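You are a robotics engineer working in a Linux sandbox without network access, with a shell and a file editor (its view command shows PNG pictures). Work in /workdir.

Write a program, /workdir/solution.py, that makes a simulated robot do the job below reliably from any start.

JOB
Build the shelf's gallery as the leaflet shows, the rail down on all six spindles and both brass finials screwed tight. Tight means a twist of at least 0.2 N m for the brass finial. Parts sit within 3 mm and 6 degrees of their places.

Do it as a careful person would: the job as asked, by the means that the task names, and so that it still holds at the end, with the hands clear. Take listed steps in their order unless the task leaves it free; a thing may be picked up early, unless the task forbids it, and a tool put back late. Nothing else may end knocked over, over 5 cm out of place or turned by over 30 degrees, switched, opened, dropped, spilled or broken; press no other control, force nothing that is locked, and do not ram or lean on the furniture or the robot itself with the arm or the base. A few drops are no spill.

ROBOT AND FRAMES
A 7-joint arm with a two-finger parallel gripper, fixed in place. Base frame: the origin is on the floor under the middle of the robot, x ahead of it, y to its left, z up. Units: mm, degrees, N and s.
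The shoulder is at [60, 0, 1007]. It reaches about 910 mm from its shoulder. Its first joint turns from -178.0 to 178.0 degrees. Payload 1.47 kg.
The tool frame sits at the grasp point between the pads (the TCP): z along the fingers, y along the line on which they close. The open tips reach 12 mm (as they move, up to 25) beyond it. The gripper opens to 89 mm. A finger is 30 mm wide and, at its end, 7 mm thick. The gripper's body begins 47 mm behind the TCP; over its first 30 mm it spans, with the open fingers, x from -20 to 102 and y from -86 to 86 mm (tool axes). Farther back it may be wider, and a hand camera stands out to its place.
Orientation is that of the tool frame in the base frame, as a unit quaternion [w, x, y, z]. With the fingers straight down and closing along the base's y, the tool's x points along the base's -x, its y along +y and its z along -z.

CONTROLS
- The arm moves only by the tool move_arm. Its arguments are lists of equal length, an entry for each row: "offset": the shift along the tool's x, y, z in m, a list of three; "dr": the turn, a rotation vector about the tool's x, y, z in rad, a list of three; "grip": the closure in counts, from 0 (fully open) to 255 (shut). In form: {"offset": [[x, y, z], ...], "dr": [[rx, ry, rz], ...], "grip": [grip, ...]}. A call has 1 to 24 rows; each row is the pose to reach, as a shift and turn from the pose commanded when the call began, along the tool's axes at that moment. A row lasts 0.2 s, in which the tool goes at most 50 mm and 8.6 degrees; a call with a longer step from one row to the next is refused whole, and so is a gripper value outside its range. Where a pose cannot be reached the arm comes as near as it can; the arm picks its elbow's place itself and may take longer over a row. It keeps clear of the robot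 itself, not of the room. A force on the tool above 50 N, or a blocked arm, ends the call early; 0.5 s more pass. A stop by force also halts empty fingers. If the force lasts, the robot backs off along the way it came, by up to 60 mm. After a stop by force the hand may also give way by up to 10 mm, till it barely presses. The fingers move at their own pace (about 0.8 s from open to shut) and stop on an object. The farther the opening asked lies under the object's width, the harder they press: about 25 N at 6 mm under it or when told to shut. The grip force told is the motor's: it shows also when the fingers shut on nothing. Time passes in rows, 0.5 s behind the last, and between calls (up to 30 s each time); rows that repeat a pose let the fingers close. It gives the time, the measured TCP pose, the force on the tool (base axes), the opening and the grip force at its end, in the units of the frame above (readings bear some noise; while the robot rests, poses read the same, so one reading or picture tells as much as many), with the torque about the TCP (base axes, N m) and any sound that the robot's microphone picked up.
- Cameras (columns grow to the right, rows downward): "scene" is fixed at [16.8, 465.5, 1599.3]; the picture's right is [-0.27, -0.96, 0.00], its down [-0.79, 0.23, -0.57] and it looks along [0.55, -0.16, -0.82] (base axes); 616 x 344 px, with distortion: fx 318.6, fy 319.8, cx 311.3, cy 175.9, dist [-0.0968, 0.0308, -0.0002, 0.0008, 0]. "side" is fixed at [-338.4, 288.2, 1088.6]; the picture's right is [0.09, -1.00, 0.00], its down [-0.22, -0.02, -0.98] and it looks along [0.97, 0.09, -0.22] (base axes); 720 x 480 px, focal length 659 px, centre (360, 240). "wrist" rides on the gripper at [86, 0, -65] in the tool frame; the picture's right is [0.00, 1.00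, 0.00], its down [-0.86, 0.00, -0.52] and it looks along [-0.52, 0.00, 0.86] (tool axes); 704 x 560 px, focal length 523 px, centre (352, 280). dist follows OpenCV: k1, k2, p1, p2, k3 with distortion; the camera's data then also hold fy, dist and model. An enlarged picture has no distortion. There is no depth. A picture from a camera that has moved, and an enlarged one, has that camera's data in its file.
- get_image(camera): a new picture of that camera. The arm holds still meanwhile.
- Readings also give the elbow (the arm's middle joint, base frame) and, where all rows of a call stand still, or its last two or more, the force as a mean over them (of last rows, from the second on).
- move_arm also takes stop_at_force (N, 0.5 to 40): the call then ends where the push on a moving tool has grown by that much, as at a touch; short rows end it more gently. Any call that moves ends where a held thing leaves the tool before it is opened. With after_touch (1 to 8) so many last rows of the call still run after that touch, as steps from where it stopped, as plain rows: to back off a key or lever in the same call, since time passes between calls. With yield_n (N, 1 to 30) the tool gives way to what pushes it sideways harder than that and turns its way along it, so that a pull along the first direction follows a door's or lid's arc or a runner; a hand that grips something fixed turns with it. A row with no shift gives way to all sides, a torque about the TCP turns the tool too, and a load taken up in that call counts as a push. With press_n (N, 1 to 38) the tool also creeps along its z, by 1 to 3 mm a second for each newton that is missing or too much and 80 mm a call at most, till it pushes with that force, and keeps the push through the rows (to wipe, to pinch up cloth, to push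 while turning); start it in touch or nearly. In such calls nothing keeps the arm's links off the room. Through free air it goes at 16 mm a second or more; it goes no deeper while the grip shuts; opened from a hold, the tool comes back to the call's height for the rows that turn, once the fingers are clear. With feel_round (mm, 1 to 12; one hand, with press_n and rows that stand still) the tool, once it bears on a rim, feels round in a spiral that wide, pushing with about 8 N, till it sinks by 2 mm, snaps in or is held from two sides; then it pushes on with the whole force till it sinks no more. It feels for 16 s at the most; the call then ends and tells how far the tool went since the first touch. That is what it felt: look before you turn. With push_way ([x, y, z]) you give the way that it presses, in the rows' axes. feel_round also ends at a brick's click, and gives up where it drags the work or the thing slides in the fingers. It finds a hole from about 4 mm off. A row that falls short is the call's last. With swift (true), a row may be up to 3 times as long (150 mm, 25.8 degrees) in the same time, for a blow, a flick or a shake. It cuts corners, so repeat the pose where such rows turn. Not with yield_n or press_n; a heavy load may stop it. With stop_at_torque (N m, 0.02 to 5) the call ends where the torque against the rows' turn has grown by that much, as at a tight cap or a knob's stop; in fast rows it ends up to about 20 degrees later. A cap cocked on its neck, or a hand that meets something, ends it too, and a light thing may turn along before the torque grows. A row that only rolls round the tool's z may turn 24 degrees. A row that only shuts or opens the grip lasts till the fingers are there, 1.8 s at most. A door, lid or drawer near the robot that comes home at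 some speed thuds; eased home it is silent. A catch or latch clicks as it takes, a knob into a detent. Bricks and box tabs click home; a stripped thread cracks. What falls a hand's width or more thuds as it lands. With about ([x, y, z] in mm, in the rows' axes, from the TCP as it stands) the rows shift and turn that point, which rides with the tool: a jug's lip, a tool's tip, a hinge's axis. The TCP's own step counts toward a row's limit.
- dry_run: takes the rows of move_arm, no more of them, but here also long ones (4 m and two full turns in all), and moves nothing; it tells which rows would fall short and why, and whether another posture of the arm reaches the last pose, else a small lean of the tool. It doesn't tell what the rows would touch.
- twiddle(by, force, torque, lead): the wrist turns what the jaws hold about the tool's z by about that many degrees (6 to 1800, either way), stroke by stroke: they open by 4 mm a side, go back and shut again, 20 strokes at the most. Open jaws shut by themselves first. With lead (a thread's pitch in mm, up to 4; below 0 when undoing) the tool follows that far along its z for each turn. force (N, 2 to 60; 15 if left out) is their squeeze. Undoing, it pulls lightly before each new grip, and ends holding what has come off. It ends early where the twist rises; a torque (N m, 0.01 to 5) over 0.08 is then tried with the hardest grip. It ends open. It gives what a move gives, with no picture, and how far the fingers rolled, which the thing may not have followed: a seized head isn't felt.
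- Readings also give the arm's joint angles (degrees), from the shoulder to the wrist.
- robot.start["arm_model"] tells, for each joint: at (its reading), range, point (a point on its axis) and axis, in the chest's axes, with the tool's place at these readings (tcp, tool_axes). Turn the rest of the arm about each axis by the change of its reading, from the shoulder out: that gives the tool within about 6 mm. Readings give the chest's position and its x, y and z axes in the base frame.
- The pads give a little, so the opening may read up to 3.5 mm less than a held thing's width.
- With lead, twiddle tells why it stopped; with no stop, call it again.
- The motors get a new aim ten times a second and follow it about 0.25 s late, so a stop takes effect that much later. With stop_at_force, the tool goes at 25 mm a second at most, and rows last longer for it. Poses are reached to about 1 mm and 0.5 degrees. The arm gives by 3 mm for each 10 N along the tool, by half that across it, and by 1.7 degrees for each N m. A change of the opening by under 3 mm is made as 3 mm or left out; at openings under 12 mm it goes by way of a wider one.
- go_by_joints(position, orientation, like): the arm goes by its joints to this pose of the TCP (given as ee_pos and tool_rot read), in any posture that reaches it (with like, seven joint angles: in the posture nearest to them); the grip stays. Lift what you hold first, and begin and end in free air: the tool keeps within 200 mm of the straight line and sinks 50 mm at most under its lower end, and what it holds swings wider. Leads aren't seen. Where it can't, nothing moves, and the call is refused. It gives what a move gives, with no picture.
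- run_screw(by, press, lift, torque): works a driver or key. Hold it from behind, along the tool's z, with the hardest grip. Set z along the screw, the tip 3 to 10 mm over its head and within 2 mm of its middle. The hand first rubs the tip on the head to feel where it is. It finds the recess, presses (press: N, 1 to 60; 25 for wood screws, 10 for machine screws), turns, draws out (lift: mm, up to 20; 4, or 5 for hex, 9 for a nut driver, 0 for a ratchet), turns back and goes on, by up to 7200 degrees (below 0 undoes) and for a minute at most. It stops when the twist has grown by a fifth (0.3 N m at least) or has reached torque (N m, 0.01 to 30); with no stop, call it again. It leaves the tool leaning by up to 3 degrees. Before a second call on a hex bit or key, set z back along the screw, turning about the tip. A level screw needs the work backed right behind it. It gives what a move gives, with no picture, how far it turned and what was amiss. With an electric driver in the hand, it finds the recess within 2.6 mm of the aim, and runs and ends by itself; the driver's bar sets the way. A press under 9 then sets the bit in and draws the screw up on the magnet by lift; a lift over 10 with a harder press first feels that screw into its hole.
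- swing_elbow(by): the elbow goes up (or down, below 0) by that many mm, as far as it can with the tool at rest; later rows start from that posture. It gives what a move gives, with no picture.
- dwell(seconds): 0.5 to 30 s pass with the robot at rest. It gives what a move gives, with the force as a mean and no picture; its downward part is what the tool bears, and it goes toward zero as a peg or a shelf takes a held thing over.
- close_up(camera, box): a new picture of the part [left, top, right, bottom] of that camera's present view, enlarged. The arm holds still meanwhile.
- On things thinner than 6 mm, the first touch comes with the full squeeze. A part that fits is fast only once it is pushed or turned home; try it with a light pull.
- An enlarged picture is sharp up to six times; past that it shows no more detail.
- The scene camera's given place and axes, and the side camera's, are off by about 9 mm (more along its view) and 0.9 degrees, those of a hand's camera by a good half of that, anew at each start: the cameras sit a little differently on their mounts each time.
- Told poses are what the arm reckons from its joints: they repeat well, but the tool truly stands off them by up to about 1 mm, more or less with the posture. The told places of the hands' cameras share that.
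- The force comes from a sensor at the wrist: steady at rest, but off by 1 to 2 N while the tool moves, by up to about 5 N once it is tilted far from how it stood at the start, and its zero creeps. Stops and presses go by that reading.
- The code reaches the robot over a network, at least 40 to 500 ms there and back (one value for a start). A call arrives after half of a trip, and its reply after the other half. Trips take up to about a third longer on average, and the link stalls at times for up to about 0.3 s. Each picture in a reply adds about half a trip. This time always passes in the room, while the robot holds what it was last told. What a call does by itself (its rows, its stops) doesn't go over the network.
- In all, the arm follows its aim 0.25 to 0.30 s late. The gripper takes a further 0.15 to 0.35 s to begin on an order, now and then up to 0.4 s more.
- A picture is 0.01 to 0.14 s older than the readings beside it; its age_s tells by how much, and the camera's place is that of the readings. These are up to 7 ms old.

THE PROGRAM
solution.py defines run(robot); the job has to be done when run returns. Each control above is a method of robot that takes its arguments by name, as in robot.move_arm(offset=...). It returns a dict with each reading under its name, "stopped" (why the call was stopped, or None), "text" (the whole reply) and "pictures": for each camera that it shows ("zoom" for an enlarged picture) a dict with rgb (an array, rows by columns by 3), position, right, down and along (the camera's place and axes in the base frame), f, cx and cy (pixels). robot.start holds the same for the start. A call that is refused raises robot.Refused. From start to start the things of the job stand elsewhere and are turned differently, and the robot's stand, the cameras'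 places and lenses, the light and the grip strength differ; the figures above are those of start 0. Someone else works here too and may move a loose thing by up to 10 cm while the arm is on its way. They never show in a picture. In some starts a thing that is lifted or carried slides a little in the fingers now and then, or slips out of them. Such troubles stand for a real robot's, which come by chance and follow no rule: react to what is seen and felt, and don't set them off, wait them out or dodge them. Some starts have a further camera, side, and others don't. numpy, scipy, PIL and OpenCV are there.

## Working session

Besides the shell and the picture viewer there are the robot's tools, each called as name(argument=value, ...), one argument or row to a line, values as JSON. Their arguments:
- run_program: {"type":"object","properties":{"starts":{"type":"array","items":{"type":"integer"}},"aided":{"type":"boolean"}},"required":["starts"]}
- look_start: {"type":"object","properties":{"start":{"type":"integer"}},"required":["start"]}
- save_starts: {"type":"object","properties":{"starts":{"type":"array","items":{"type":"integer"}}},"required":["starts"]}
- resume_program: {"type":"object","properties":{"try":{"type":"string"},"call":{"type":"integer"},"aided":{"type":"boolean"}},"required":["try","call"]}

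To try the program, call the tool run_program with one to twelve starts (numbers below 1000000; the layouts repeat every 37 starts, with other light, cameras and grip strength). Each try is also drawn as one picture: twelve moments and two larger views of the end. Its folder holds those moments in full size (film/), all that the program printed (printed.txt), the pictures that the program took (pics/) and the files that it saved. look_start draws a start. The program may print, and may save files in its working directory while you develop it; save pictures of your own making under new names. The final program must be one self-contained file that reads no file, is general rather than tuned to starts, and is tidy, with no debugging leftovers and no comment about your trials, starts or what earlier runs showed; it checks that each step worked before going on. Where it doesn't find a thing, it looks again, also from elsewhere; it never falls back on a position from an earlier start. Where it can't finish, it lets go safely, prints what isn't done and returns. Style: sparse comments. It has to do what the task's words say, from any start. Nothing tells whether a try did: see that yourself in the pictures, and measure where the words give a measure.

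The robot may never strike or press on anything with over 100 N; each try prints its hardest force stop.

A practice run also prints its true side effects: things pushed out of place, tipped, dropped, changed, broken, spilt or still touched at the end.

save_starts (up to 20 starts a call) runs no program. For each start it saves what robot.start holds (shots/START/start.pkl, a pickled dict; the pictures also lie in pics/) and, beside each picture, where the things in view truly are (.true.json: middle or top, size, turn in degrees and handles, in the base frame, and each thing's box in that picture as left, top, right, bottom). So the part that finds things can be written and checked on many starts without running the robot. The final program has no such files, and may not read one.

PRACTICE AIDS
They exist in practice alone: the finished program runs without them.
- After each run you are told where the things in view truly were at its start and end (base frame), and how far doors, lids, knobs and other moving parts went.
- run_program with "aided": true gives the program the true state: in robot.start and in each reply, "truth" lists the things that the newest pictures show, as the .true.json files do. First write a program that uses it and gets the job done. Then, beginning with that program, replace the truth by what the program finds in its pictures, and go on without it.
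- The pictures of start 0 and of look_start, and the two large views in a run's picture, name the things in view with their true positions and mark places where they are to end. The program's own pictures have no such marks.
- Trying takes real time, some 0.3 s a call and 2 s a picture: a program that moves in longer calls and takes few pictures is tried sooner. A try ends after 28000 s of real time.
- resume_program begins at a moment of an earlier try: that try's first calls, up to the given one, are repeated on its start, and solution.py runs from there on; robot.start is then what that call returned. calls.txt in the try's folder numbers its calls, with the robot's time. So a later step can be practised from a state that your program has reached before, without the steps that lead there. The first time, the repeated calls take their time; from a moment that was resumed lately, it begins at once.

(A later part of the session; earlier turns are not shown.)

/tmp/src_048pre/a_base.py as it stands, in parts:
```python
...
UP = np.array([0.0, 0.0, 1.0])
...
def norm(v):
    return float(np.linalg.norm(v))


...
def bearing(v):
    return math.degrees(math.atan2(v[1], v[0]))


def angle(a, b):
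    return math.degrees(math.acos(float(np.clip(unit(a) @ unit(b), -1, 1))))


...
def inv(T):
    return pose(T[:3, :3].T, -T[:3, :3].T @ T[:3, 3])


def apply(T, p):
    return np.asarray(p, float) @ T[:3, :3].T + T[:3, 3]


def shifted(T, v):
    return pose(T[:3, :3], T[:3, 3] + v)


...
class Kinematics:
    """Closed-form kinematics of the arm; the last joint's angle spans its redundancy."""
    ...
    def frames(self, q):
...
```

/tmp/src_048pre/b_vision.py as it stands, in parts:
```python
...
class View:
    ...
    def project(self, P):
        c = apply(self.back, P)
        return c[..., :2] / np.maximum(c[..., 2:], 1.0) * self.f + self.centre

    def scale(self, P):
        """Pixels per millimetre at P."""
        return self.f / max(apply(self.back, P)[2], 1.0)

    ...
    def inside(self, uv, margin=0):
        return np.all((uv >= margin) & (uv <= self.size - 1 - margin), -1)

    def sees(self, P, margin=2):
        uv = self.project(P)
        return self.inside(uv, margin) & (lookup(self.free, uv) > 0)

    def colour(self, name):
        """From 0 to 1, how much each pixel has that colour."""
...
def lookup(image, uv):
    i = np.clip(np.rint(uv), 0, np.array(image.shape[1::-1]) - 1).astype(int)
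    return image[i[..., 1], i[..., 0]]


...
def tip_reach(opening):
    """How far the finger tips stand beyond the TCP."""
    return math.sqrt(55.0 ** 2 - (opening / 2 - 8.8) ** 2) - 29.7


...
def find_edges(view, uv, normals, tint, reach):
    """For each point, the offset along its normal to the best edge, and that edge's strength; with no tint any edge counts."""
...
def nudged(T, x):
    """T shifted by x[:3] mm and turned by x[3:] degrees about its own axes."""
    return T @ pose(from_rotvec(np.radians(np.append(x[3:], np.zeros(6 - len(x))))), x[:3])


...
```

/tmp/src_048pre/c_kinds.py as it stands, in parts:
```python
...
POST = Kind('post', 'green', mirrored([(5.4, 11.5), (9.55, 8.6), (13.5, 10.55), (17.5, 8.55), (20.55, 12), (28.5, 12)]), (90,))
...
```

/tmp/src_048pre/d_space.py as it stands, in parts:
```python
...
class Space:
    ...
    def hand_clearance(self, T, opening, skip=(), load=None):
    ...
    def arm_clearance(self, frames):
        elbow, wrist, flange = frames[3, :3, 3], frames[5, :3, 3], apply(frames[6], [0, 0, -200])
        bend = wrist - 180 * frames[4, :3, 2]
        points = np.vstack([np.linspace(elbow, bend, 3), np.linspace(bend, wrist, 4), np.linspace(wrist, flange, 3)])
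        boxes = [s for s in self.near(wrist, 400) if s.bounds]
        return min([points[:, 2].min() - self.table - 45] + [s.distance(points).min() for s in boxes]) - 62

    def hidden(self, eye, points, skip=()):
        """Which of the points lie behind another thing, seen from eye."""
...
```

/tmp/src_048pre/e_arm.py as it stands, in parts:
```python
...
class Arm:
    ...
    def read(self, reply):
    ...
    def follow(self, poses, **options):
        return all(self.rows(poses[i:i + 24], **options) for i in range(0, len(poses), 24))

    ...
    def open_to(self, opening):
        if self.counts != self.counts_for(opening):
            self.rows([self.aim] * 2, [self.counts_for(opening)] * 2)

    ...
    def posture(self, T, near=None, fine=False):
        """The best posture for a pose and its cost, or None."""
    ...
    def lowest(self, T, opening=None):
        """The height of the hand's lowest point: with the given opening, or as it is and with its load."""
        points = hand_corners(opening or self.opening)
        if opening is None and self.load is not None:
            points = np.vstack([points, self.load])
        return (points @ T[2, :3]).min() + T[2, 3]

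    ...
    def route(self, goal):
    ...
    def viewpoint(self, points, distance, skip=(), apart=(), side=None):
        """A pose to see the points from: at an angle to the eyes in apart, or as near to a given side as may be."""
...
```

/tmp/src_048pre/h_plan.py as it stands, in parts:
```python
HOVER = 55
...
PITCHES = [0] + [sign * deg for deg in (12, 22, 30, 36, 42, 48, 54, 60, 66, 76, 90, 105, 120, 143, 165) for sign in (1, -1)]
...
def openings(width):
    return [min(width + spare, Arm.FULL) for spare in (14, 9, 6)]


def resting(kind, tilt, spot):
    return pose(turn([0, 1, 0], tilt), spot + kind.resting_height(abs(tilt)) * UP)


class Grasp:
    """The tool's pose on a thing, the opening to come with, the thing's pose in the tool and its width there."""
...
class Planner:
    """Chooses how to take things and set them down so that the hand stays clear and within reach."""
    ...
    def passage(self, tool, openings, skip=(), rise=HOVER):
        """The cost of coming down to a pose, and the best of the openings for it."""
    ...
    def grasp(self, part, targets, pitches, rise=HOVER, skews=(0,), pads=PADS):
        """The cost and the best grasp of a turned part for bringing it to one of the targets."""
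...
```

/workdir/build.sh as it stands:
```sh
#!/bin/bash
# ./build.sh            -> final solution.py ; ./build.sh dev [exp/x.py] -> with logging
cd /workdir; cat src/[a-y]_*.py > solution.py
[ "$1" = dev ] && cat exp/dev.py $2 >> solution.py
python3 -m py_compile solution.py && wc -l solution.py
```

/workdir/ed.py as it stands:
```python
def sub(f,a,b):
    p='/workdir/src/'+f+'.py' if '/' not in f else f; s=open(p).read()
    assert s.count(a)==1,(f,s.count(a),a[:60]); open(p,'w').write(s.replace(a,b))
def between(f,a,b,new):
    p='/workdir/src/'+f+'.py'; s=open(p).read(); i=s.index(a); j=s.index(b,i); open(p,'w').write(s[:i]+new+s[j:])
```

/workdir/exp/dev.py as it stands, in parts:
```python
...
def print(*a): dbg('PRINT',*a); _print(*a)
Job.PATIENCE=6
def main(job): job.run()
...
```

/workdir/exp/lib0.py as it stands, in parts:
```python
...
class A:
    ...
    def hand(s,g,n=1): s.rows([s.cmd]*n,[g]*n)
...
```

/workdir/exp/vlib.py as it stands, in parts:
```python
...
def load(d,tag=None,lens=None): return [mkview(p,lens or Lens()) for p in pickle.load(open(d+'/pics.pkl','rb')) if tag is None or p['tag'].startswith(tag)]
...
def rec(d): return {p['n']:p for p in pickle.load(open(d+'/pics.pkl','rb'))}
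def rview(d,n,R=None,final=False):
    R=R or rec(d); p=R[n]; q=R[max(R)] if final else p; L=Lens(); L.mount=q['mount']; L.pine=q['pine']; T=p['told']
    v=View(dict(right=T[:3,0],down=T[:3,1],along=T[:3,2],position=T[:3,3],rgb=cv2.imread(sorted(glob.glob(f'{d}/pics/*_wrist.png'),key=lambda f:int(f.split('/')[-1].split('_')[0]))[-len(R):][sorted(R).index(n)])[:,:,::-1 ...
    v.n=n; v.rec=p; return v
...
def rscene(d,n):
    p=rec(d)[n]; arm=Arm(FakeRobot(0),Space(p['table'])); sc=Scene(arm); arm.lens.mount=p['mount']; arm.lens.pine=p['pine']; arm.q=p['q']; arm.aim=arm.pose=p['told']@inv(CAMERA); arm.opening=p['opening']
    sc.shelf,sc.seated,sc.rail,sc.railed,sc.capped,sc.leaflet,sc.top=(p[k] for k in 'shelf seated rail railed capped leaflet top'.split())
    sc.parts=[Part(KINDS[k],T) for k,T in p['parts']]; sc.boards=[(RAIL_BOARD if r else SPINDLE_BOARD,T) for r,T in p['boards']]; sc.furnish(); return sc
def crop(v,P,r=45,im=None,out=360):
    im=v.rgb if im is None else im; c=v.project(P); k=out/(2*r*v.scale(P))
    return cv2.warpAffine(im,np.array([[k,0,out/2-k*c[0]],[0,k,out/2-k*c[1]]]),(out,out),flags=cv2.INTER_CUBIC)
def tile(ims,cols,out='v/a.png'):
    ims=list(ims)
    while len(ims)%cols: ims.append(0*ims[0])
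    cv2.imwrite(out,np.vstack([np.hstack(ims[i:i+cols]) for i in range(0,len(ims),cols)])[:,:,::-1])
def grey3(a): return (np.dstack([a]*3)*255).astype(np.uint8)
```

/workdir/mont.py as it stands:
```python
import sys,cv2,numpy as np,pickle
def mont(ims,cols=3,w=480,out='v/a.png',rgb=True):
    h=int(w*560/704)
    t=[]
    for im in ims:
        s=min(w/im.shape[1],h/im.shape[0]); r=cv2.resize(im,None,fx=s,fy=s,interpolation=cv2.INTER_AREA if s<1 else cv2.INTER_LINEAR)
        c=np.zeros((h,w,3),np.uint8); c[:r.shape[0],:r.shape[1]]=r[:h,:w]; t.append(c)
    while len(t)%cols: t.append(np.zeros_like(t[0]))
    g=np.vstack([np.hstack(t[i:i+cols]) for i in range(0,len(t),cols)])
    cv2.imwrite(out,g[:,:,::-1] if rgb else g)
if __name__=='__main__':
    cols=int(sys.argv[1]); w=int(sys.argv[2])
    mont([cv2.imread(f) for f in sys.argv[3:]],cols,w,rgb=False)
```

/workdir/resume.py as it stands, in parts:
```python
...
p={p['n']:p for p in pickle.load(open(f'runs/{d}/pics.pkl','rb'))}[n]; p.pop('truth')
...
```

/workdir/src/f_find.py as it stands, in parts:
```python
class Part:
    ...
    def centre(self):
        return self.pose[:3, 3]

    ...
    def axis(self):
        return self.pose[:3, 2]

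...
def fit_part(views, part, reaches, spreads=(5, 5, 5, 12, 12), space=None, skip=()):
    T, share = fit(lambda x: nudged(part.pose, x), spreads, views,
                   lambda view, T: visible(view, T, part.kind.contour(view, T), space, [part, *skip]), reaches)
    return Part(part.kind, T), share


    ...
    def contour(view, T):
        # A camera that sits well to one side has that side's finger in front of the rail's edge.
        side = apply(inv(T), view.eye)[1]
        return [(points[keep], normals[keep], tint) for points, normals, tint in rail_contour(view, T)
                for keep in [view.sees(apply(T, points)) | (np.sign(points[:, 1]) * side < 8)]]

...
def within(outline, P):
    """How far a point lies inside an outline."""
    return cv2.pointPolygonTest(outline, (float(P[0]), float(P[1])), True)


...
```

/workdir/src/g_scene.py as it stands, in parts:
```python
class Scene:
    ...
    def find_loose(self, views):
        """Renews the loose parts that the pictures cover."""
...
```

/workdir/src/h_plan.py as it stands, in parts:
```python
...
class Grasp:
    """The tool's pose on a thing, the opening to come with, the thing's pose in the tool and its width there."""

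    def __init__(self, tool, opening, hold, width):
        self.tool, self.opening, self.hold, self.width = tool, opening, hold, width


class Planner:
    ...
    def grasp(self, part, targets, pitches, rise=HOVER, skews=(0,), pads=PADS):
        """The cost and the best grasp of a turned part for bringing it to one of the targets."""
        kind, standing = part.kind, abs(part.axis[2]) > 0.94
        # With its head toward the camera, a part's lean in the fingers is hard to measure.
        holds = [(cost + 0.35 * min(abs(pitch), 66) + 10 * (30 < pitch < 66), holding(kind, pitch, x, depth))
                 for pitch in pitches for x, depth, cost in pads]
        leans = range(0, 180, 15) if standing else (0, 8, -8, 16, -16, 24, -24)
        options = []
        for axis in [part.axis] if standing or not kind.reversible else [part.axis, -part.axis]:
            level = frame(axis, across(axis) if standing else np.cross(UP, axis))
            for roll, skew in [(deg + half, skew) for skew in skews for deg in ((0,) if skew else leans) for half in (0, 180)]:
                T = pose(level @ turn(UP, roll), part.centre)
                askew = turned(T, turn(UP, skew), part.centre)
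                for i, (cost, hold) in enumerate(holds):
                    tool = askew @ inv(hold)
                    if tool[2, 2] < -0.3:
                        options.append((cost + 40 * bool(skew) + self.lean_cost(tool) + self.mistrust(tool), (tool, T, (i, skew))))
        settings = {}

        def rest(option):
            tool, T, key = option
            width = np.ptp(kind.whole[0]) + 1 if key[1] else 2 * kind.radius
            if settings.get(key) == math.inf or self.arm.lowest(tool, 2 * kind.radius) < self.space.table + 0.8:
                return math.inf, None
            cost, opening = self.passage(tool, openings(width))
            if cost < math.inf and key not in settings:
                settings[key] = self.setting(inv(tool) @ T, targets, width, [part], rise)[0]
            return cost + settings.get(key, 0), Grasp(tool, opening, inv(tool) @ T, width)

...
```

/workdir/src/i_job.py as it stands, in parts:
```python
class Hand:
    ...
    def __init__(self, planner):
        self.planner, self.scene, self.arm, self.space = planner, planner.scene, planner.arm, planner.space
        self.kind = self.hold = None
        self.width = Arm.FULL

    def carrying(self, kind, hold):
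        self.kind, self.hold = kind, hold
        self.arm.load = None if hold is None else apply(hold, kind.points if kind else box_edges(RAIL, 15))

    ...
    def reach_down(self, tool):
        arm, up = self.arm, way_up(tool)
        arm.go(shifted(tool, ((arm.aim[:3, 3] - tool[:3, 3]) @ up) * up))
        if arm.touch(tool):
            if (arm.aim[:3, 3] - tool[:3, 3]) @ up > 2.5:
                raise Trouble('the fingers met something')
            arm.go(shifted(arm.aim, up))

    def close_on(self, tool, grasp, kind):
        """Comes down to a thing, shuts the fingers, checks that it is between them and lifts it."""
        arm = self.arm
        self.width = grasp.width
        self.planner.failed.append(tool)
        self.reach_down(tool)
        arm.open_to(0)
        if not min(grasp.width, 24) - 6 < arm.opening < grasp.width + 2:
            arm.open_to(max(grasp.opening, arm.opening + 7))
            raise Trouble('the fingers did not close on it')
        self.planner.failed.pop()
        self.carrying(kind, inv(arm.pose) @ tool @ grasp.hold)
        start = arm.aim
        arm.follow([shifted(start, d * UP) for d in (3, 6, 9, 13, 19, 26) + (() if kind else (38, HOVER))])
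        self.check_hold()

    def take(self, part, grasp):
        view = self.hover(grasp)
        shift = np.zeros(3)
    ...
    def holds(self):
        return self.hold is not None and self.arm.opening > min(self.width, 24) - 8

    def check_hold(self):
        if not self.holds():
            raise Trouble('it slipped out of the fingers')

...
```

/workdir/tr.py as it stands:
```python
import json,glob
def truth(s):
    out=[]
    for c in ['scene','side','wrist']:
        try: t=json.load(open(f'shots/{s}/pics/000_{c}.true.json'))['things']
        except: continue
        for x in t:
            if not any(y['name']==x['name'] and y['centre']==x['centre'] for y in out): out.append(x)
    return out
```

```bash
cd /workdir && cat > /tmp/e.py <<'E'
from ed import *
sub('h_plan','''    """The tool's pose on a thing, the opening to come with, the thing's pose in the tool and its width there."""

    def __init__(self, tool, opening, hold, width):
        self.tool, self.opening, self.hold, self.width = tool, opening, hold, width
''','''    """The tool's pose on a thing, the opening to come with, the thing's pose in the tool, its width there and the opening to ask."""

    def __init__(self, tool, opening, hold, width, shut=0):
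        self.tool, self.opening, self.hold, self.width, self.shut = tool, opening, hold, width, shut
''')
sub('h_plan','''        kind, standing = part.kind, abs(part.axis[2]) > 0.94
''','''        kind, standing = part.kind, abs(part.axis[2]) > 0.94
        girth, length = 2 * kind.radius, np.ptp(kind.whole[0]) + 1
''')
sub('h_plan','''                    tool = askew @ inv(hold)
''','''                    # Taken end to end, the fingers stay wide and their tips reach less far.
                    tool = nudged(askew @ inv(hold), [0, 0, (skew == 90) * (tip_reach(girth) - tip_reach(length))])
''')
between('h_plan','            width = np.ptp(kind.whole[0]) + 1 if','            cost, opening = self.passage(tool, openings(width))','''            width, shut = length if key[1] else girth, (length - 8) * (key[1] == 90)
            if settings.get(key) == math.inf or self.arm.lowest(tool, shut or girth) < self.space.table + 0.8:
                return math.inf, None
            if key[1] and self.space.hand_clearance(tool, shut or girth, [part]) < 0.5:
                return math.inf, None
''')
sub('h_plan','Grasp(tool, opening, inv(tool) @ T, width)','Grasp(tool, opening, inv(tool) @ T, width, shut)')
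sub('i_job','''        self.reach_down(tool)
        arm.open_to(0)
''','''        self.reach_down(tool)
        arm.open_to(grasp.shut)
''')
sub('i_job','''        self.planner.failed.pop()
        self.carrying(kind, inv(arm.pose) @ tool @ grasp.hold)
        start = arm.aim
        arm.follow([shifted(start, d * UP) for d in (3, 6, 9, 13, 19, 26) + (() if kind else (38, HOVER))])
        self.check_hold()
''','''        self.carrying(kind, inv(arm.pose) @ tool @ grasp.hold)
        start = arm.aim
        arm.follow([shifted(start, d * UP) for d in (3, 6, 9, 13, 19, 26) + (() if kind else (38, HOVER))])
        arm.open_to(0)
        self.check_hold()
        self.planner.failed.pop()
''')
E
PYTHONPATH=. python3 /tmp/e.py && cat > /tmp/a.py <<'E'
exec(open('exp/vlib.py').read())
d='runs/047_start83'
for n,P in ((254,(570,124,769)),(392,(331,352,769)),(446,(562,110,769)),(286,(460,88,747))):
    sc=rscene(d,n); pl=Planner(sc); part=min(sc.parts,key=lambda p:norm(p.centre-P)); kind=part.kind
    t0=time.time()
    spots=pl.spots(part.centre,[part])
    lying = [(cost, resting(kind, tilt, P)) for cost, P in spots[:2] for tilt in (76, -76, 104, -104)]
    c,g=pl.grasp(part, lying, PITCHES, skews=(0, 30, -30, 50, -50, 90))
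    print(n,c,g and (g.hold[:3,3],g.hold[:3,2],g.opening,g.width,g.shut,angle(g.tool[:3,2],-UP),sc.arm.lowest(g.tool,g.width)),time.time()-t0)
for d,ns,P in (('runs/047_start76',(342,346),(626,276,758)),('runs/047_start70',(395,397),(451,288,780)),('runs/047_start70',(310, 312, 314, 316, 318, 320, 322, 324, 326),0)):
    R=rec(d); vs=[rview(d,n,R) for n in ns]; sc=rscene(d,ns[0])
    sc.find_loose(vs); print([(p.kind.name,p.centre.round(1),round(angle(p.axis,UP))) for p in sc.parts])
E
python3 /tmp/a.py; cat exp/sh.py | head -30
```

```text
254 92.65089094524694 (array([ 6.  , -0.  , 18.29]), array([-0.64,  0.77,  0.  ]), np.float64(88.0), np.float64(74.0), np.float64(0.0), 0.16109370758354485, np.float64(770.3400493712372)) 6.582542657852173
392 92.92267001212332 (array([-6.  , -0.  , 18.29]), array([-0.87,  0.5 ,  0.  ]), np.float64(88.0), np.float64(74.0), np.float64(0.0), 0.21076302326862748, np.float64(770.6170814754659)) 6.526825428009033
446 inf None 10.344868183135986
286 133.2456852738432 (array([-11.  ,   0.  ,  14.02]), array([ 0.  ,  1.  , -0.01]), np.float64(88.0), np.float64(74.0), np.float64(66.0), 0.2933838075969769, np.float64(743.4487278473928)) 2.6958813667297363
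[('finial', array([626.7, 273.9, 762. ]), 3)]
[('white spindle', array([ 791.7, -261.2,  784.7]), 3), ('white spindle', array([204. , 270.3, 788. ]), 2), ('finial', array([451.8, 287.8, 758. ]), 2)]
[('white spindle', array([ 791.7, -261.2,  784.7]), 3), ('finial', array([451.4, 287.4, 758.8]), 3), ('finial', array([133. , 461.9, 752.1]), 143), ('white spindle', array([204.6, 270.6, 787.9]), 1)]
exec(open('/workdir/exp/vlib.py').read())
d='runs/'+sys.argv[1]; R=rec(d); last=None
for n,p in sorted(R.items()):
    t=[t for t in p['truth'] or [] if 'pine' in t['name']]
    if not t or p['shelf'] is None: continue
    c=np.array(t[0]['centre'][:2]); m=apply(p['shelf'],[0,35,0])[:2]
    now=np.r_[c,m]
    if last is None or np.abs(now-last).max()>2.5: print(n,'true',c,t[0]['yaw'],'mine',m,'%.1f'%bearing(p['shelf'][:3,0]),'capped',p['capped']); last=now
```

```bash
cd /workdir && cat > /tmp/e.py <<'E'
from ed import *
sub('i_job',"for tilt in (76, -76, 104, -104)]","for tilt in (76, -76, 104, -104) + (90, -90) * kind.reversible]")
E
PYTHONPATH=. python3 /tmp/e.py && cat > /tmp/a.py <<'E'
exec(open('exp/vlib.py').read())
d='runs/047_start83'
for n,P in ((254,(570,124,769)),(392,(331,352,769)),(446,(562,110,769)),(478,(558,97,769)),(286,(460,88,747))):
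    sc=rscene(d,n); pl=Planner(sc); part=min(sc.parts,key=lambda p:norm(p.centre-P)); kind=part.kind
    t0=time.time()
    spots=pl.spots(part.centre,[part])
    lying = [(cost, resting(kind, tilt, P)) for cost, P in spots[:2] for tilt in (76, -76, 104, -104,90,-90)]
    c,g=pl.grasp(part, lying, PITCHES, skews=(0, 30, -30, 50, -50, 90))
    print(n,apply(inv(sc.shelf),part.centre),sc.shelf[:3,:3].T@part.axis,c,g and (g.hold[:3,3],g.hold[:3,2],g.opening,g.width,g.shut,angle(g.tool[:3,2],-UP),sc.arm.lowest(g.tool,g.width)),time.time()-t0)
E
python3 /tmp/a.py
```

```text
254 [159.76  23.13   8.06] [-0.88 -0.48 -0.  ] 83.4143160677003 (array([ 6.  , -0.  , 18.29]), array([-0.64,  0.77,  0.  ]), np.float64(88.0), np.float64(74.0), np.float64(0.0), 0.16109370758354485, np.float64(770.3400493712372)) 6.676298379898071
392 [-172.83   28.16    8.64] [-0.45  0.89  0.  ] 83.45472072799821 (array([-6.  , -0.  , 18.29]), array([-0.87,  0.5 ,  0.  ]), np.float64(88.0), np.float64(74.0), np.float64(0.0), 0.21076302326862748, np.float64(770.6170814754659)) 5.824949026107788
446 [166.53  14.81   7.57] [-1.   -0.04  0.01] 139.77291490156495 (array([11.  ,  0.  , 14.02]), array([0.  , 1.  , 0.01]), np.float64(88.0), np.float64(74.0), np.float64(66.0), 30.509131994398135, np.float64(764.0219498856453)) 10.773860692977905
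478 [172.56  23.26   8.63] [-0.91  0.41  0.01] 109.756487947334 (array([-9.  ,  0.  , 20.29]), array([-0.64,  0.77,  0.  ]), np.float64(88.0), np.float64(74.0), np.float64(0.0), 0.7019688392423152, np.float64(772.6079426395538)) 10.175088167190552
286 [100.45 -77.85 -14.74] [-1.   -0.04 -0.01] 109.46588373571124 (array([-11.  ,   0.  ,  14.02]), array([-0.  , -1.  ,  0.01]), np.float64(88.0), np.float64(74.0), np.float64(66.0), 0.29338380777710826, np.float64(743.4487278475178)) 1.4862618446350098
```

```bash
cd /workdir && cat resume.py; ls exp/*.py | tr '\n' ' '; grep -l "job.run()" exp/*.py
```

```text
# python3 resume.py RUN LOOK_N exp/x.py : dev build whose main() starts from the scene recorded at that look
import sys,pickle,base64,subprocess,re
d,n,x=sys.argv[1],int(sys.argv[2]),sys.argv[3]
p={p['n']:p for p in pickle.load(open(f'runs/{d}/pics.pkl','rb'))}[n]; p.pop('truth')
st=pickle.load(open('shots/0/start.pkl','rb')); p['model']={k:st[k] for k in ('arm_model','chest position')}
open('/tmp/res.py','w').write(f'''
import base64 as _b
_P=_pk.loads(_b.b64decode({base64.b64encode(pickle.dumps(p))!r})); _N[0]={sys.argv[4] if len(sys.argv)>4 else n}
_oldinit=Job.__init__
def _init(self,robot):
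    robot.start=dict(_P['model'],**robot.start); _oldinit(self,robot); p=_P; sc=self.scene; K={{k.name:k for k in (WHITE,GREEN,POST,FINIAL)}}
    self.arm.lens.mount,self.arm.lens.pine,self.space.table=p['mount'],p['pine'],p['table']
    sc.shelf,sc.seated,sc.rail,sc.railed,sc.capped,sc.leaflet,sc.top=(p[k] for k in 'shelf seated rail railed capped leaflet top'.split())
    sc.parts=[Part(K[k],T) for k,T in p['parts']]; sc.boards=[(RAIL_BOARD if r else SPINDLE_BOARD,T) for r,T in p['boards']]; sc.furnish()
    self.rail_ready=p.get('ready',True); self.tight=p.get('tight',set())
    if p['hold'] is not None:
        self.hand.carrying(K.get(p['kind']),p['hold']); self.hand.width=p.get('width') or 2*self.hand.kind.radius; self.arm.counts=255
Job.__init__=_init
'''+open(x).read())
subprocess.run(['./build.sh','dev','/tmp/res.py'])
exp/ba.py exp/col.py exp/dev.py exp/e1.py exp/e2.py exp/e3.py exp/e4.py exp/fake.py exp/fing.py exp/gone.py exp/held.py exp/held2.py exp/hlib.py exp/lay.py exp/lib0.py exp/rail.py exp/rs.py exp/sh.py exp/stock.py exp/t1.py exp/t2.py exp/t3.py exp/t_survey.py exp/tl.py exp/trk.py exp/truth_tab.py exp/vlib.py exp/x.py exp/dev.py
```

```bash
cd /workdir && cat exp/stock.py exp/gone.py | head -60; echo "Job.PATIENCE=10" > exp/x.py; python3 resume.py 047_start83 252 exp/x.py 250
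```

```text
# re-run the first survey offline on recorded runs and compare with the truth
exec(open('exp/vlib.py').read())
def first(d):
    R=rec(d); ns=sorted(R); k=[i for i,n in enumerate(ns) if R[n]['top'] is not None][0]
    p=R[ns[k]]; tr={}
    for n in ns[:k]:
        for t in R[n]['truth'] or []: tr.setdefault((t['name'],round(t['centre'][0]/20),round(t['centre'][1]/20)),t)
    return R,ns[k-14:k-5],ns[k],list(tr.values())
def compare(parts,boards,top,tr):
    out=[]; used=set()
    for t in tr:
        c=np.array(t['centre'])
        if 'board' in t['name'] and 'pine' not in t['name']:
            e=min([norm((T[:3,3]-c)[:2]) for _,T in boards],default=999)
            if e>6: out.append('%s off %.0f'%(t['name'],e))
        elif any(k in t['name'] for k in ('spindle','post','finial')):
            m=[p for p in parts if norm(p.centre-c)<8 and p.kind.name.split()[-1] in t['name']]
            used|={id(p) for p in m}
            if not m: out.append('MISS %s %s'%(t['name'],c))
    return 'top %s '%np.linalg.norm(np.diff(top,axis=0),axis=1)[:2].round()+'; '.join(out+['EXTRA %s %s'%(p.kind.name,p.centre.round()) for p in parts if id(p) not in used])
if __name__=='__main__':
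  for d in [x for a in sys.argv[2:] for x in sorted(glob.glob('runs/'+a))]:
    try: R,ns,n,tr=first(d)
    except IndexError: print(d,'no survey'); continue
    sc=rscene(d,n)
    if sys.argv[1]!='rec':
        V=[rview(d,m,R,True) for m in ns]; sc.top=find_table(Plan(V,sc.space.table),sc.space.table)
        if sys.argv[1]=='all': sc.parts=[]
        else: sc.find_loose=lambda v:None
        sc.take_stock(V)
    print(d[5:],compare(sc.parts,sc.boards,sc.top,tr),flush=True)
exec(open('/workdir/exp/vlib.py').read())
from multiprocessing import Pool
def rate(sc,views,part):
    seen,share=fit_part(views,part,(2,1.2),(1,1,1,3,3),sc.space); kind=part.kind
    core=apply(seen.pose,kind.points[np.abs(kind.points[:,2])<kind.head][::5]*0.6)
    c=[lookup(v.colour(kind.tint),v.project(core))[v.sees(core)&~sc.space.hidden(v.eye,core,[part])] for v in views]
    return share,np.mean(np.concatenate(c+[[0]]))
def one(d):
    R=rec(d); ns=sorted(R); out=[]; L=open(d+'/log.txt').read(); past=[]
    for m in re.finditer(r'< inspect .*\[(\d+), (\d+)\]',L):
        a,b=int(m[1]),int(m[2]); sc=rscene(d,b); views=[rview(d,a,R),rview(d,b,R)]
        T=[(t['name'],np.array(t.get('centre') or t.get('middle'))) for n in (a,b) for t in R[n]['truth']]
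        ghosts=[g for g in past if all(norm(g.centre-p.centre)>18 for p in sc.parts)]
        for part in sc.parts+ghosts:
            pts=apply(part.pose,part.kind.points[::9])
            if sum(v.sees(pts).all() and sc.space.hidden(v.eye,pts,[part]).mean()<0.3 for v in views)<2: continue
            off=min(norm(c-part.centre) for n,c in T)
            out.append((d[5:],b,part.kind.name,off,part in ghosts,*rate(sc,views,part)))
        past+=[p for p in sc.parts if all(norm(p.centre-g.centre)>10 for g in past)]
    return out
A=sum(Pool(2).map(one,sorted(glob.glob('runs/045_*')+glob.glob('runs/041_*')+glob.glob('runs/035_*'))),[])
real=[a for a in A if a[3]<5]; fake=[a for a in A if a[3]>9]
print(len(real),len(fake))
for a in sorted(real,key=lambda a:min(a[5],a[6]))[:14]: print('real',a[:3],np.round(a[3:],2))
for a in sorted(fake,key=lambda a:-min(a[5],a[6]))[:14]: print('fake',a[:3],np.round(a[3:],2))
2312 solution.py
```

resume_program(
  try="047_start83",
  call=250,
  aided=true,
)

```text
start 83: the program ran to its end; ended at 1873 s after 418 calls; force stops 0; side effects: none; picture: runs/048_start83/film.png
truly, at the start (base frame, mm): pine shelf board middle [456.0, 241.0, 791.0], turned -43.0 degrees; white gallery spindle middle [171.0, 519.0, 787.0], turned -68.0 degrees; green gallery spindle middle [197.0, 455.0, 787.0], turned -68.0 degrees; white gallery spindle middle [227.0, 542.0, 787.0], turned -68.0 degrees; gallery post middle [174.0, 341.0, 768.0], turned 123.0 degrees; white gallery spindle middle [613.0, -17.0, 787.0], turned -37.0 degrees; green gallery spindle middle [669.0, -60.0, 787.0], turned -37.0 degrees; white gallery spindle middle [649.0, 31.0, 787.0], turned -37.0 degrees; gallery post middle [747.0, 68.0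, 777.0], turned 114.0 degrees; gallery rail middle [340.0, 144.0, 763.0], turned -44.0 degrees; brass finial middle [110.0, 492.0, 752.0], turned -180.0 degrees; brass finial middle [541.0, -38.0, 752.0], turned 44.0 degrees; spindle board middle [235.0, 508.0, 749.0], turned -68.0 degrees; rail board middle [340.0, 144.0, 748.0], turned -44.0 degrees
truly, at the end (base frame, mm): pine shelf board middle [442.0, 242.0, 791.0], turned -47.0 degrees; white gallery spindle middle [399.0, 237.0, 790.0], turned -113.0 degrees; green gallery spindle middle [364.0, 275.0, 790.0], turned -99.0 degrees; white gallery spindle middle [328.0, 313.0, 790.0], turned 50.0 degrees; gallery post middle [292.0, 351.0, 790.0], turned 176.0 degrees; white gallery spindle middle [506.0, 124.0, 790.0], turned -47.0 degrees; green gallery spindle middle [470.0, 162.0, 790.0], turned -178.0 degrees; white gallery spindle middle [434.0, 199.0, 790.0], turned -2.0 degrees; gallery post middle [541.0, 85.0, 790.0], turned -145.0 degrees; gallery rail middle [417.0, 219.0, 825.0], turned -47.0 degrees; brass finial middle [292.0, 351.0, 847.0], turned 68.0 degrees; brass finial middle [541.0, 85.0, 847.0], turned 98.0 degrees; spindle board middle [235.0, 508.0, 749.0], turned -68.0 degrees; rail board middle [340.0, 144.0, 748.0], turned -44.0 degrees; shelf leaflet middle [676.0, 456.0, 873.0], turned -37.0 degrees
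looking again: the fingers did not close on it
looking again: the fingers did not close on it
looking again: the white spindle is not where it was
looking again: the white spindle is not where it was
looking again: the fingers did not close on it
the gallery is built
```

```bash
cd /workdir && (timeout 560 python3 exp/stock.py all '047_*' > /tmp/s1.txt 2>&1 & timeout 560 python3 exp/stock.py all '046_*' > /tmp/s2.txt 2>&1; wait); cut -c1-230 /tmp/s1.txt /tmp/s2.txt
```

```text
047_start67 top [1197.  645.] 
047_start70 top [1197.  633.] EXTRA white spindle [ 792. -261.  785.]
047_start73 top [1202.  571.] 
047_start76 top [1195.  594.] 
047_start81 top [1197.  640.] MISS white gallery spindle [538.   2. 787.]
047_start82 top [1197.  564.] EXTRA white spindle [ 797. -123.  785.]
047_start83 top [1199.  688.] EXTRA white spindle [105. 742. 789.]
047_start84 top [1196.  612.] 
047_start85 top [1195.  585.] EXTRA post [979.  61. 761.]
047_start87 top [1196.  557.] 
047_start88 top [1199.  601.] 
047_start89 top [1199.  631.] 
046_start29 top [1200.  599.] EXTRA white spindle [ 777. -219.  784.]
046_start59 top [1197.  585.] 
046_start62 top [1197.  664.] MISS white gallery spindle [506.  10. 787.]
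046_start70 top [1197.  635.] EXTRA white spindle [ 789. -258.  783.]
046_start72 top [1193.  622.] 
046_start74 top [1197.  512.] 
046_start75 top [1195.  539.] EXTRA post [1004.   22.  760.]
046_start76 top [1193.  590.] 
046_start77 top [1195.  665.] EXTRA white spindle [ 771. -283.  786.]
046_start78 top [1199.  597.] 
046_start79 top [1191.  605.] 
046_start80 top [1197.  622.] EXTRA post [993.  78. 759.]
```

```bash
cd /workdir && python3 exp/stock.py rec '047_start81' '046_start62' | cut -c1-200; W=160 ./lg 048_start83 | grep -B12 "! .*did not close" | grep "inspect\|grasp (.*G\|^#\|hover\|restage" | cut -c1-130
```

```text
047_start81 top [1197.  640.] MISS white gallery spindle [538.   2. 787.]
046_start62 top [1197.  664.] MISS white gallery spindle [506.  10. 787.]
< inspect white spindle@[570.5 124.1 769.6]/90 share 0.88 d [ 0.    0.01 -0.01] r [-0.01  0.    0.  ] [252, 254] 6s
> restage white spindle@[570.5 124.1 769.6]/90 0
< grasp (92.36 G(psi-90 lean0 x6 z18 open88.0 w74))  6s
#255 2  p [585.  151.2 895.9] F [-0.2 -0.1 -0.5] w 88.4 
hover fit share 0.90 d [ 0.08  0.63 -0.14] r [0.43 0.88 0.  ] [258]
#259 1  p [568.1 128.9 843.1] F [ 0.  -0.1 -0.2] w 88.4 
#260 17 {'sf': 4.0} p [567.7 128.4 787.5] F [ 0.  -0.4 -0.4] w 88.4 
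#261 2  p [567.7 128.3 787.7] F [0.  0.1 0. ] w 15.5 
#262 2  p [567.6 128.2 787.6] F [-0.1 -0.1 -0.2] w 88.1 
! restage the fingers did not close on it
< inspect white spindle@[330.2 355.8 769.5]/90 share 0.91 d [0.02 0.01 0.01] r [-0.01 -0.    0.  ] [356, 358] 7s
> restage white spindle@[330.2 355.8 769.5]/90 0
< grasp (88.49 G(psi-90 lean0 x-6 z18 open88.0 w74))  6s
#359 2  p [360.2 361.  897.5] F [-0.1 -0.4 -0.5] w 87.5 
hover fit share 0.96 d [-0.13 -0.28  0.3 ] r [ 0.06 -0.    0.  ] [361]
#362 1  p [334.4 360.  843. ] F [ 0.2 -0.1 -0.4] w 87.5 
#363 16 {'sf': 4.0} p [334.9 359.8 787.2] F [-0.2  0.   0.1] w 87.5 
#364 2  p [335.6 359.8 787.7] F [ 2.3 -1.4 -0.2] w 15.5 
#365 2  p [334.8 360.1 787.6] F [ 0.2 -0.2 -0.3] w 88.4 
! restage the fingers did not close on it
< inspect white spindle@[567.3 125.1 769.7]/90 share 0.89 d [ 0.02  0.01 -0.02] r [ 0.03 -0.04 -0.  ] [433, 435] 16s
> restage white spindle@[567.3 125.1 769.7]/90 0
< grasp (79.48 G(psi-90 lean0 x-6 z18 open88.0 w74))  
hover fit share 0.95 d [ 0.28 -0.33 -0.31] r [ 0.19 -0.27 -0.  ] [437]
#438 1  p [570.5 130.7 843. ] F [ 0.1  0.6 -0.1] w 88.4 
#439 17 {'sf': 4.0} p [570.4 130.2 787.8] F [ 0.2 -0.1  0. ] w 88.4 
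#440 2  p [570.3 130.3 788.1] F [0.6 0.2 0.9] w 15.5 
#441 2  p [569.9 130.3 788. ] F [-0.1  0.3 -0.1] w 88.4 
! restage the fingers did not close on it
```

```bash
cd /workdir && cat > /tmp/e.py <<'E'
from ed import *
sub('i_job','''        self.width = Arm.FULL

''','''        self.width = self.girth = Arm.FULL

''')
sub('i_job','''        self.width = grasp.width
        self.planner.failed.append(tool)
''','''        self.width, self.girth = grasp.width, min(grasp.width, 2 * kind.radius if kind else 24)
        self.planner.failed.append(tool)
''')
sub('i_job','if not min(grasp.width, 24) - 6 < arm.opening < grasp.width + 2:','if not self.girth - 6 < arm.opening < self.width + 2:')
sub('i_job','self.arm.opening > min(self.width, 24) - 8','self.arm.opening > self.girth - 8')
sub('/workdir/resume.py',"self.hand.width=p.get('width') or 2*self.hand.kind.radius;","self.hand.width=p.get('width') or 2*self.hand.kind.radius; self.hand.girth=min(self.hand.width,24);")
sub('/workdir/exp/dev.py',"Job.PATIENCE=6","Job.PATIENCE=10")
E
PYTHONPATH=. python3 /tmp/e.py && W=170 ./lg 047_start85 | sed -n '138,152p'; W=250 ./lg 047_start70 | sed -n '330,338p;384,392p' | cut -c1-200
```

```text
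#203 5  p [366.9 543.3 882. ] F [-0.5  0.   0. ] w 31.2 
standing post -0.91 share 0.81 d [-0.74 -0.54 -0.91] r [-0.07  0.02  0.  ] [204]
> seat_next
#208 dwell  {'seconds': 0.5} p [887.5  58.6 851. ] F [-0.4 -2.9 -0.4] w 30.8 
! inspect the arm was stopped: fell short
! seat_next the arm was stopped: fell short
PRINT looking again: the arm was stopped: fell short
> put_away
#209 11 {'sf': 8} p [887.4  58.5 906.2] F [-0.5 -3.  -0.6] w 31.2 
> survey
< track_shelf True share 0.76 d [ 3.48 -0.29  0.16] r [ 0.    0.   -0.12] [211, 213, 215] 
< audit None seated [1, 2, 3, 4, 5, 6, 7] railed False capped set() 4s
< fit_rail (T[255.  364.6 764. ] z[ 0.05 -0.06 -1.  ] 0.88)  8s
< take_stock None table 740.1 rail T[255.  364.6 764. ] z[ 0.05 -0.06 -1.  ] boards 3 leaflet True parts post@[978.6  61.1 760.6]/103 post@[771.4 128.3 778.1]/0 finial@
> seat_next
route [106, 106, 29, 29] turn 32
#430 1  p [328.1 400.8 803. ] F [-1.5  2.2 -1.9] w 24.8 
#431 14 {'sf': 2.5} p [328.8 400.6 774.4] F [-1.5  2.1 -1.5] w 24.8 stopped in row 12: TOUCH
< land -0.83  5s
#432 2  p [328.8 400.6 774.5] F [-1.5  2.  -1.6] w 31.7 
#433 11 {'sf': 8} p [295.7 403.9 819.1] F [-1.1  2.1 -1.3] w 31.7 
> survey
< track_shelf True share 0.40 d [-0.83 -1.26  0.06] r [ 0.    0.   -0.06] [436, 438, 440] 
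< audit None seated [0, 1, 2, 3, 4, 5, 6, 7] railed True capped set() 
route [110, 290, 289, 29] turn 117
REFUSED go_by_joints it found no way there; nothing moved [-11.6  -28.89  41.28 133.78  69.87  62.45 -92.  ] [ 358.96  367.98 1060.41] [-49.9  49.3  80.4 147.  -55.4   6.2 -17.7]
#514 1  p [363.9 610.  799. ] F [-0.3  2.6  1.2] w 24.8 
#515 14 {'sf': 2.5} p [364.5 609.5 770.7] F [-0.2  2.4  2.6] w 24.8 stopped in row 11: TOUCH
< land 0.28  15s
#516 2  p [364.5 609.5 770.7] F [0.  2.2 2.3] w 31.7 
#517 11 {'sf': 8} p [363.9 609.5 825.7] F [-0.2  2.6  2.1] w 31.7 
> survey
< track_shelf True share 0.42 d [-2.28 -0.1  -0.14] r [0.   0.   0.04] [520, 522, 524] 
```

```bash
cd /workdir && cat > /tmp/a.py <<'E'
exec(open('exp/vlib.py').read())
d='runs/047_start85'; R=rec(d); sc=rscene(d,204); arm=sc.arm
arm.model=Kinematics(pickle.load(open('shots/85/start.pkl','rb'))) if glob.glob('shots/85') else arm.model
print([(p.kind.name,p.centre.round(),round(within(sc.top,p.centre))) for p in sc.parts], sc.leaflet[:3,3], bearing(sc.leaflet[:3,0]))
for part in sc.parts:
    if part.kind is POST:
        T=arm.viewpoint(apply(part.pose, part.kind.points[::15]), 220, [part]); q,c=arm.posture(T,fine=True); print(T[:3,3],T[:3,2],q,c,[x.round() for x in arm.route(q)], sc.space.hand_clearance(T,31), sc.space.arm_clearance(arm.model.frames(q)[0]))
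P=np.array([978.6,61.1,760.6]); tile([crop(v,P,120,out=300) for v in (rview(d,n,R) for n in sorted(R) if 210<n<230) if v.inside(v.project(P))],4)
E
python3 /tmp/a.py; sed -n '204,209p' runs/047_start85/calls.txt
```

```text
[('post', array([979.,  61., 761.]), 1), ('finial', array([738., 304., 753.]), 230), ('finial', array([109., 547., 752.]), 83)] [544.55 587.42 740.1 ] -26.872465619840753
[887.72  58.39 850.63] [ 0.82  0.03 -0.57] [ 6.78 60.33 -4.08 72.67  0.36 -7.85  4.  ] 1.2598705620843802 [array([60., 24.,  1., 97.,  0., 47., -2.]), array([ 7., 53., -4., 75., -0., -2.,  4.]), array([ 7., 60., -4., 73.,  0., -8.,  4.])] 30.0 83.1053596746043
204 419.3 s get_image
205 420.6 s go_by_joints
206 422.7 s go_by_joints
207 423.8 s go_by_joints
208 425.1 s dwell
209 428.0 s move_armTraceback (most recent call last):
  File "/tmp/a.py", line 8, in <module>
    P=np.array([978.6,61.1,760.6]); tile([crop(v,P,120,out=300) for v in (rview(d,n,R) for n in sorted(R) if 210<n<230) if v.inside(v.project(P))],4)
                                    ~~~~^^^^^^^^^^^^^^^^^^^^^^^^^^^^^^^^^^^^^^^^^^^^^^^^^^^^^^^^^^^^^^^^^^^^^^^^^^^^^^^^^^^^^^^^^^^^^^^^^^^^^^^^^^^^^
  File "<string>", line 44, in tile
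    return _nx.concatenate(arrs, 0, dtype=dtype, casting=casting)
           ~~~~~~~~~~~~~~~^^^^^^^^^^^^^^^^^^^^^^^^^^^^^^^^^^^^^^^
ValueError: need at least one array to concatenate
```

View /workdir/v/a.png

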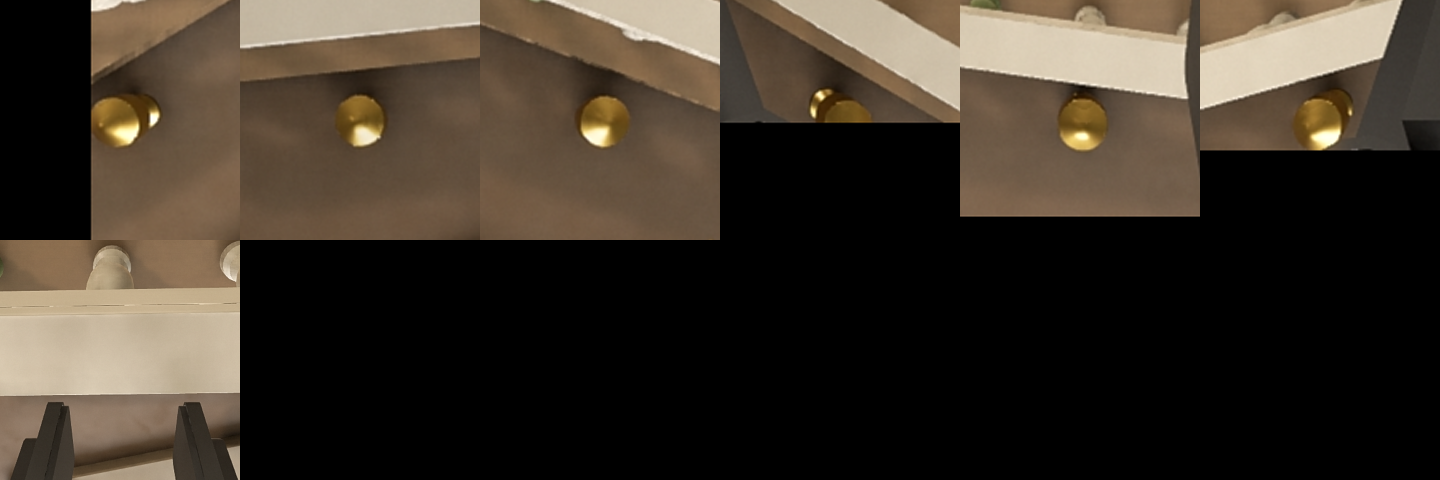

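```bash
cd /workdir && cat > /tmp/a.py <<'E'
exec(open('exp/vlib.py').read())
d='runs/047_start85'; R=rec(d); last=None
for n in sorted(R):
    if n>240: break
    now=([p[1][:3,3].round().tolist() for p in R[n]['parts'] if p[0]=='post'],[x['centre'] for x in R[n]['truth'] or [] if 'post' in x['name'] and x['centre'][0]>700])
    if now!=last and now[1]: print(n,now); last=now
E
python3 /tmp/a.py; grep -n "inspect" runs/047_start85/log.txt | head -8 | cut -c1-140
```

```text
3 ([], [[771.0, 129.0, 777.0]])
35 ([[270.0, 661.0, 778.0], [772.0, 128.0, 778.0], [979.0, 61.0, 761.0]], [[771.0, 129.0, 777.0]])
74 ([[772.0, 128.0, 778.0], [979.0, 61.0, 761.0], [269.0, 662.0, 777.0]], [[771.0, 129.0, 777.0]])
121 ([[979.0, 61.0, 761.0], [269.0, 662.0, 777.0], [772.0, 129.0, 779.0]], [[771.0, 129.0, 777.0]])
167 ([[979.0, 61.0, 761.0], [269.0, 662.0, 777.0]], [[771.0, 129.0, 777.0]])
198 ([[979.0, 61.0, 761.0]], [[771.0, 129.0, 777.0]])
229 ([[979.0, 61.0, 761.0], [771.0, 128.0, 778.0]], [[771.0, 129.0, 777.0]])
237 ([[979.0, 61.0, 761.0], [773.0, 129.0, 776.0]], [[771.0, 129.0, 777.0]])
6:  < inspect_rail None T[255.  365.2 763.7] z[-0.06  0.06  1.  ] 76s
9:  < inspect green spindle@[193.4 582.5 789.3]/0 share 0.56 d [-0.19 -0.01  0.83] r [ 0.01 -0.72 -0.  ] [45, 47] 32s
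29:  < inspect white spindle@[197.6 674.5 787.6]/0 share 0.87 d [-0.   -0.   -0.02] r [ 0.   -0.01  0.  ] [68, 70] 19s
49:  < inspect white spindle@[151.1 637.  787.5]/0 share 0.88 d [ 0.01  0.   -0.03] r [0.02 0.03 0.  ] [91, 93] 12s
69:  < inspect white spindle@[691.7 180.2 786.7]/0 share 0.55 d [ 0.08 -0.28 -0.51] r [ 0.08 -0.14 -0.  ] [114, 116] 11s
89:  < inspect white spindle@[654.4 133.8 787.3]/0 share 0.83 d [ 0.   -0.   -0.05] r [ 0.04  0.   -0.  ] [138, 140] 6s
109:  < inspect green spindle@[707.5  87.5 783.8]/0 share 0.53 d [-0.33 -0.42 -1.06] r [ 0.32 -0.28  0.  ] [161, 163] 15s
129:  < inspect post@[269.4 662.2 777.2]/0 share 0.83 d [ 0.01  0.01 -0.  ] r [ 0.01 -0.02 -0.  ] [184, 187] 10s
```

```bash
cd /workdir && cat > /tmp/a.py <<'E'
exec(open('exp/vlib.py').read())
d='runs/047_start85'; R=rec(d); sc=rscene(d,163); views=[rview(d,n,R) for n in (161,163)]
part=min(sc.parts,key=lambda p:norm(p.centre-[772,129,779]))
seen,share=fit_part(views,part,(2,1.2),(1,1,1,3,3),sc.space); kind=part.kind
core=apply(seen.pose,kind.points[np.abs(kind.points[:,2])<kind.head][::5]*0.6)
c=[lookup(v.colour(kind.tint),v.project(core))[v.sees(core)&~sc.space.hidden(v.eye,core,[part])] for v in views]
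print(share,[x.mean() for x in c])
sc.find_loose(views); print([(p.kind.name,p.centre.round()) for p in sc.parts])
tile([crop(v,part.centre,70,im,out=300) for v in views for im in (None,grey3(v.colour('green')))],4)
E
python3 /tmp/a.py
```

```text
0.31880733944954126 [np.float32(0.9507848), np.float32(0.98987734)]
[('post', array([979.,  61., 761.])), ('finial', array([738., 304., 753.])), ('post', array([269., 662., 777.])), ('finial', array([109., 547., 752.])), ('green spindle', array([708.,  88., 785.]))]
```

View /workdir/v/a.png

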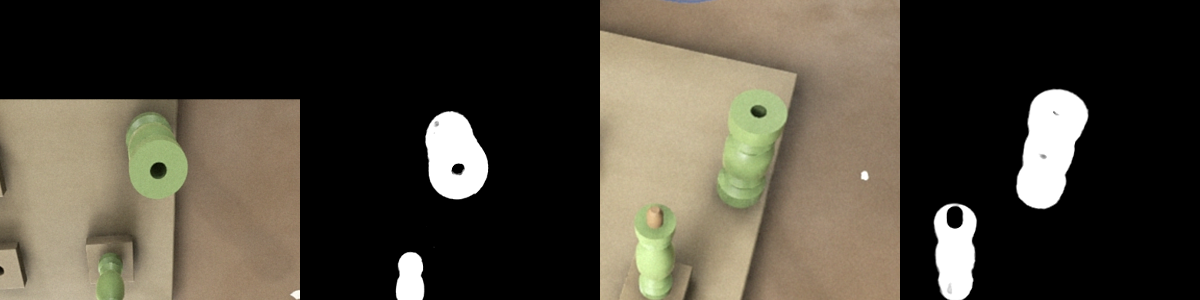

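```bash
cd /workdir && cat > /tmp/a.py <<'E'
exec(open('exp/vlib.py').read())
d='runs/047_start85'; R=rec(d); sc=rscene(d,163); views=[rview(d,n,R) for n in (161,163)]
part=min(sc.parts,key=lambda p:norm(p.centre-[772,129,779])); ims=[]
for vs in (views,views[:1],views[1:]):
    seen,share=fit_part(vs,part,(4,2,1.2,0.8),(5,5,5,5,5)); print(seen.centre,angle(seen.axis,UP),share)
seen,share=fit_part(views,part,(4,2,1.2,0.8),(5,5,5,5,5))
for v in views:
    pts,nr,t=part.kind.contour(v,seen.pose)[0]; uv=v.project(apply(seen.pose,pts)); off,st=find_edges(v,uv,nr,t,3)
    print(v.scale(seen.centre),np.percentile(off,[10,25,50,75,90]),np.percentile(st,[10,50,90]))
    k=600/(90*v.scale(seen.centre)); im=crop(v,seen.centre,45,out=600); c=v.project(seen.centre)
    for u,n,o in zip(uv,nr,off):
        cv2.circle(im,tuple(((u-c)*k+300).astype(int)),1,(255,0,255),-1); cv2.circle(im,tuple(((u+o*n-c)*k+300).astype(int)),1,(0,0,255),-1)
    ims.append(im)
tile(ims,2); print(R[163]['mount'][:3,3])
E
python3 /tmp/a.py; head -3 runs/047_start85/log.txt | cut -c1-200
```

```text
[771.67 130.24 774.85] 0.389211873571073 0.4760820045558087
[771.85 127.51 778.06] 0.47798096819699964 0.8173076923076923
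[770.92 129.24 776.35] 0.2941467963484405 0.8043478260869565
2.7616682421966887 [-4.73 -2.9   0.05  1.77  2.75] [0.   0.03 0.48]
2.0255550143164807 [-0.92 -0.14  0.08  0.47  1.12] [0.35 0.41 0.48]
[ 0.24  4.09 -1.75]
< calibrate (T[ 0.2  4.1 -1.8] z[-0.    0.01  1.  ] T[501.7 422.8 762.1] z[0. 0. 1.] 0.46)  
  < fit_rail (T[254.8 364.7 763.5] z[-0.07  0.05  1.  ] 0.90)  22s
< take_stock None table 740.1 rail T[254.8 364.7 763.5] z[-0.07  0.05  1.  ] boards 3 leaflet True parts green spindle@[195.2 582.3 787. ]/0 green spindle@[708.7  89.7 788.7]/1 post@[269.6 661.4 778.3
```

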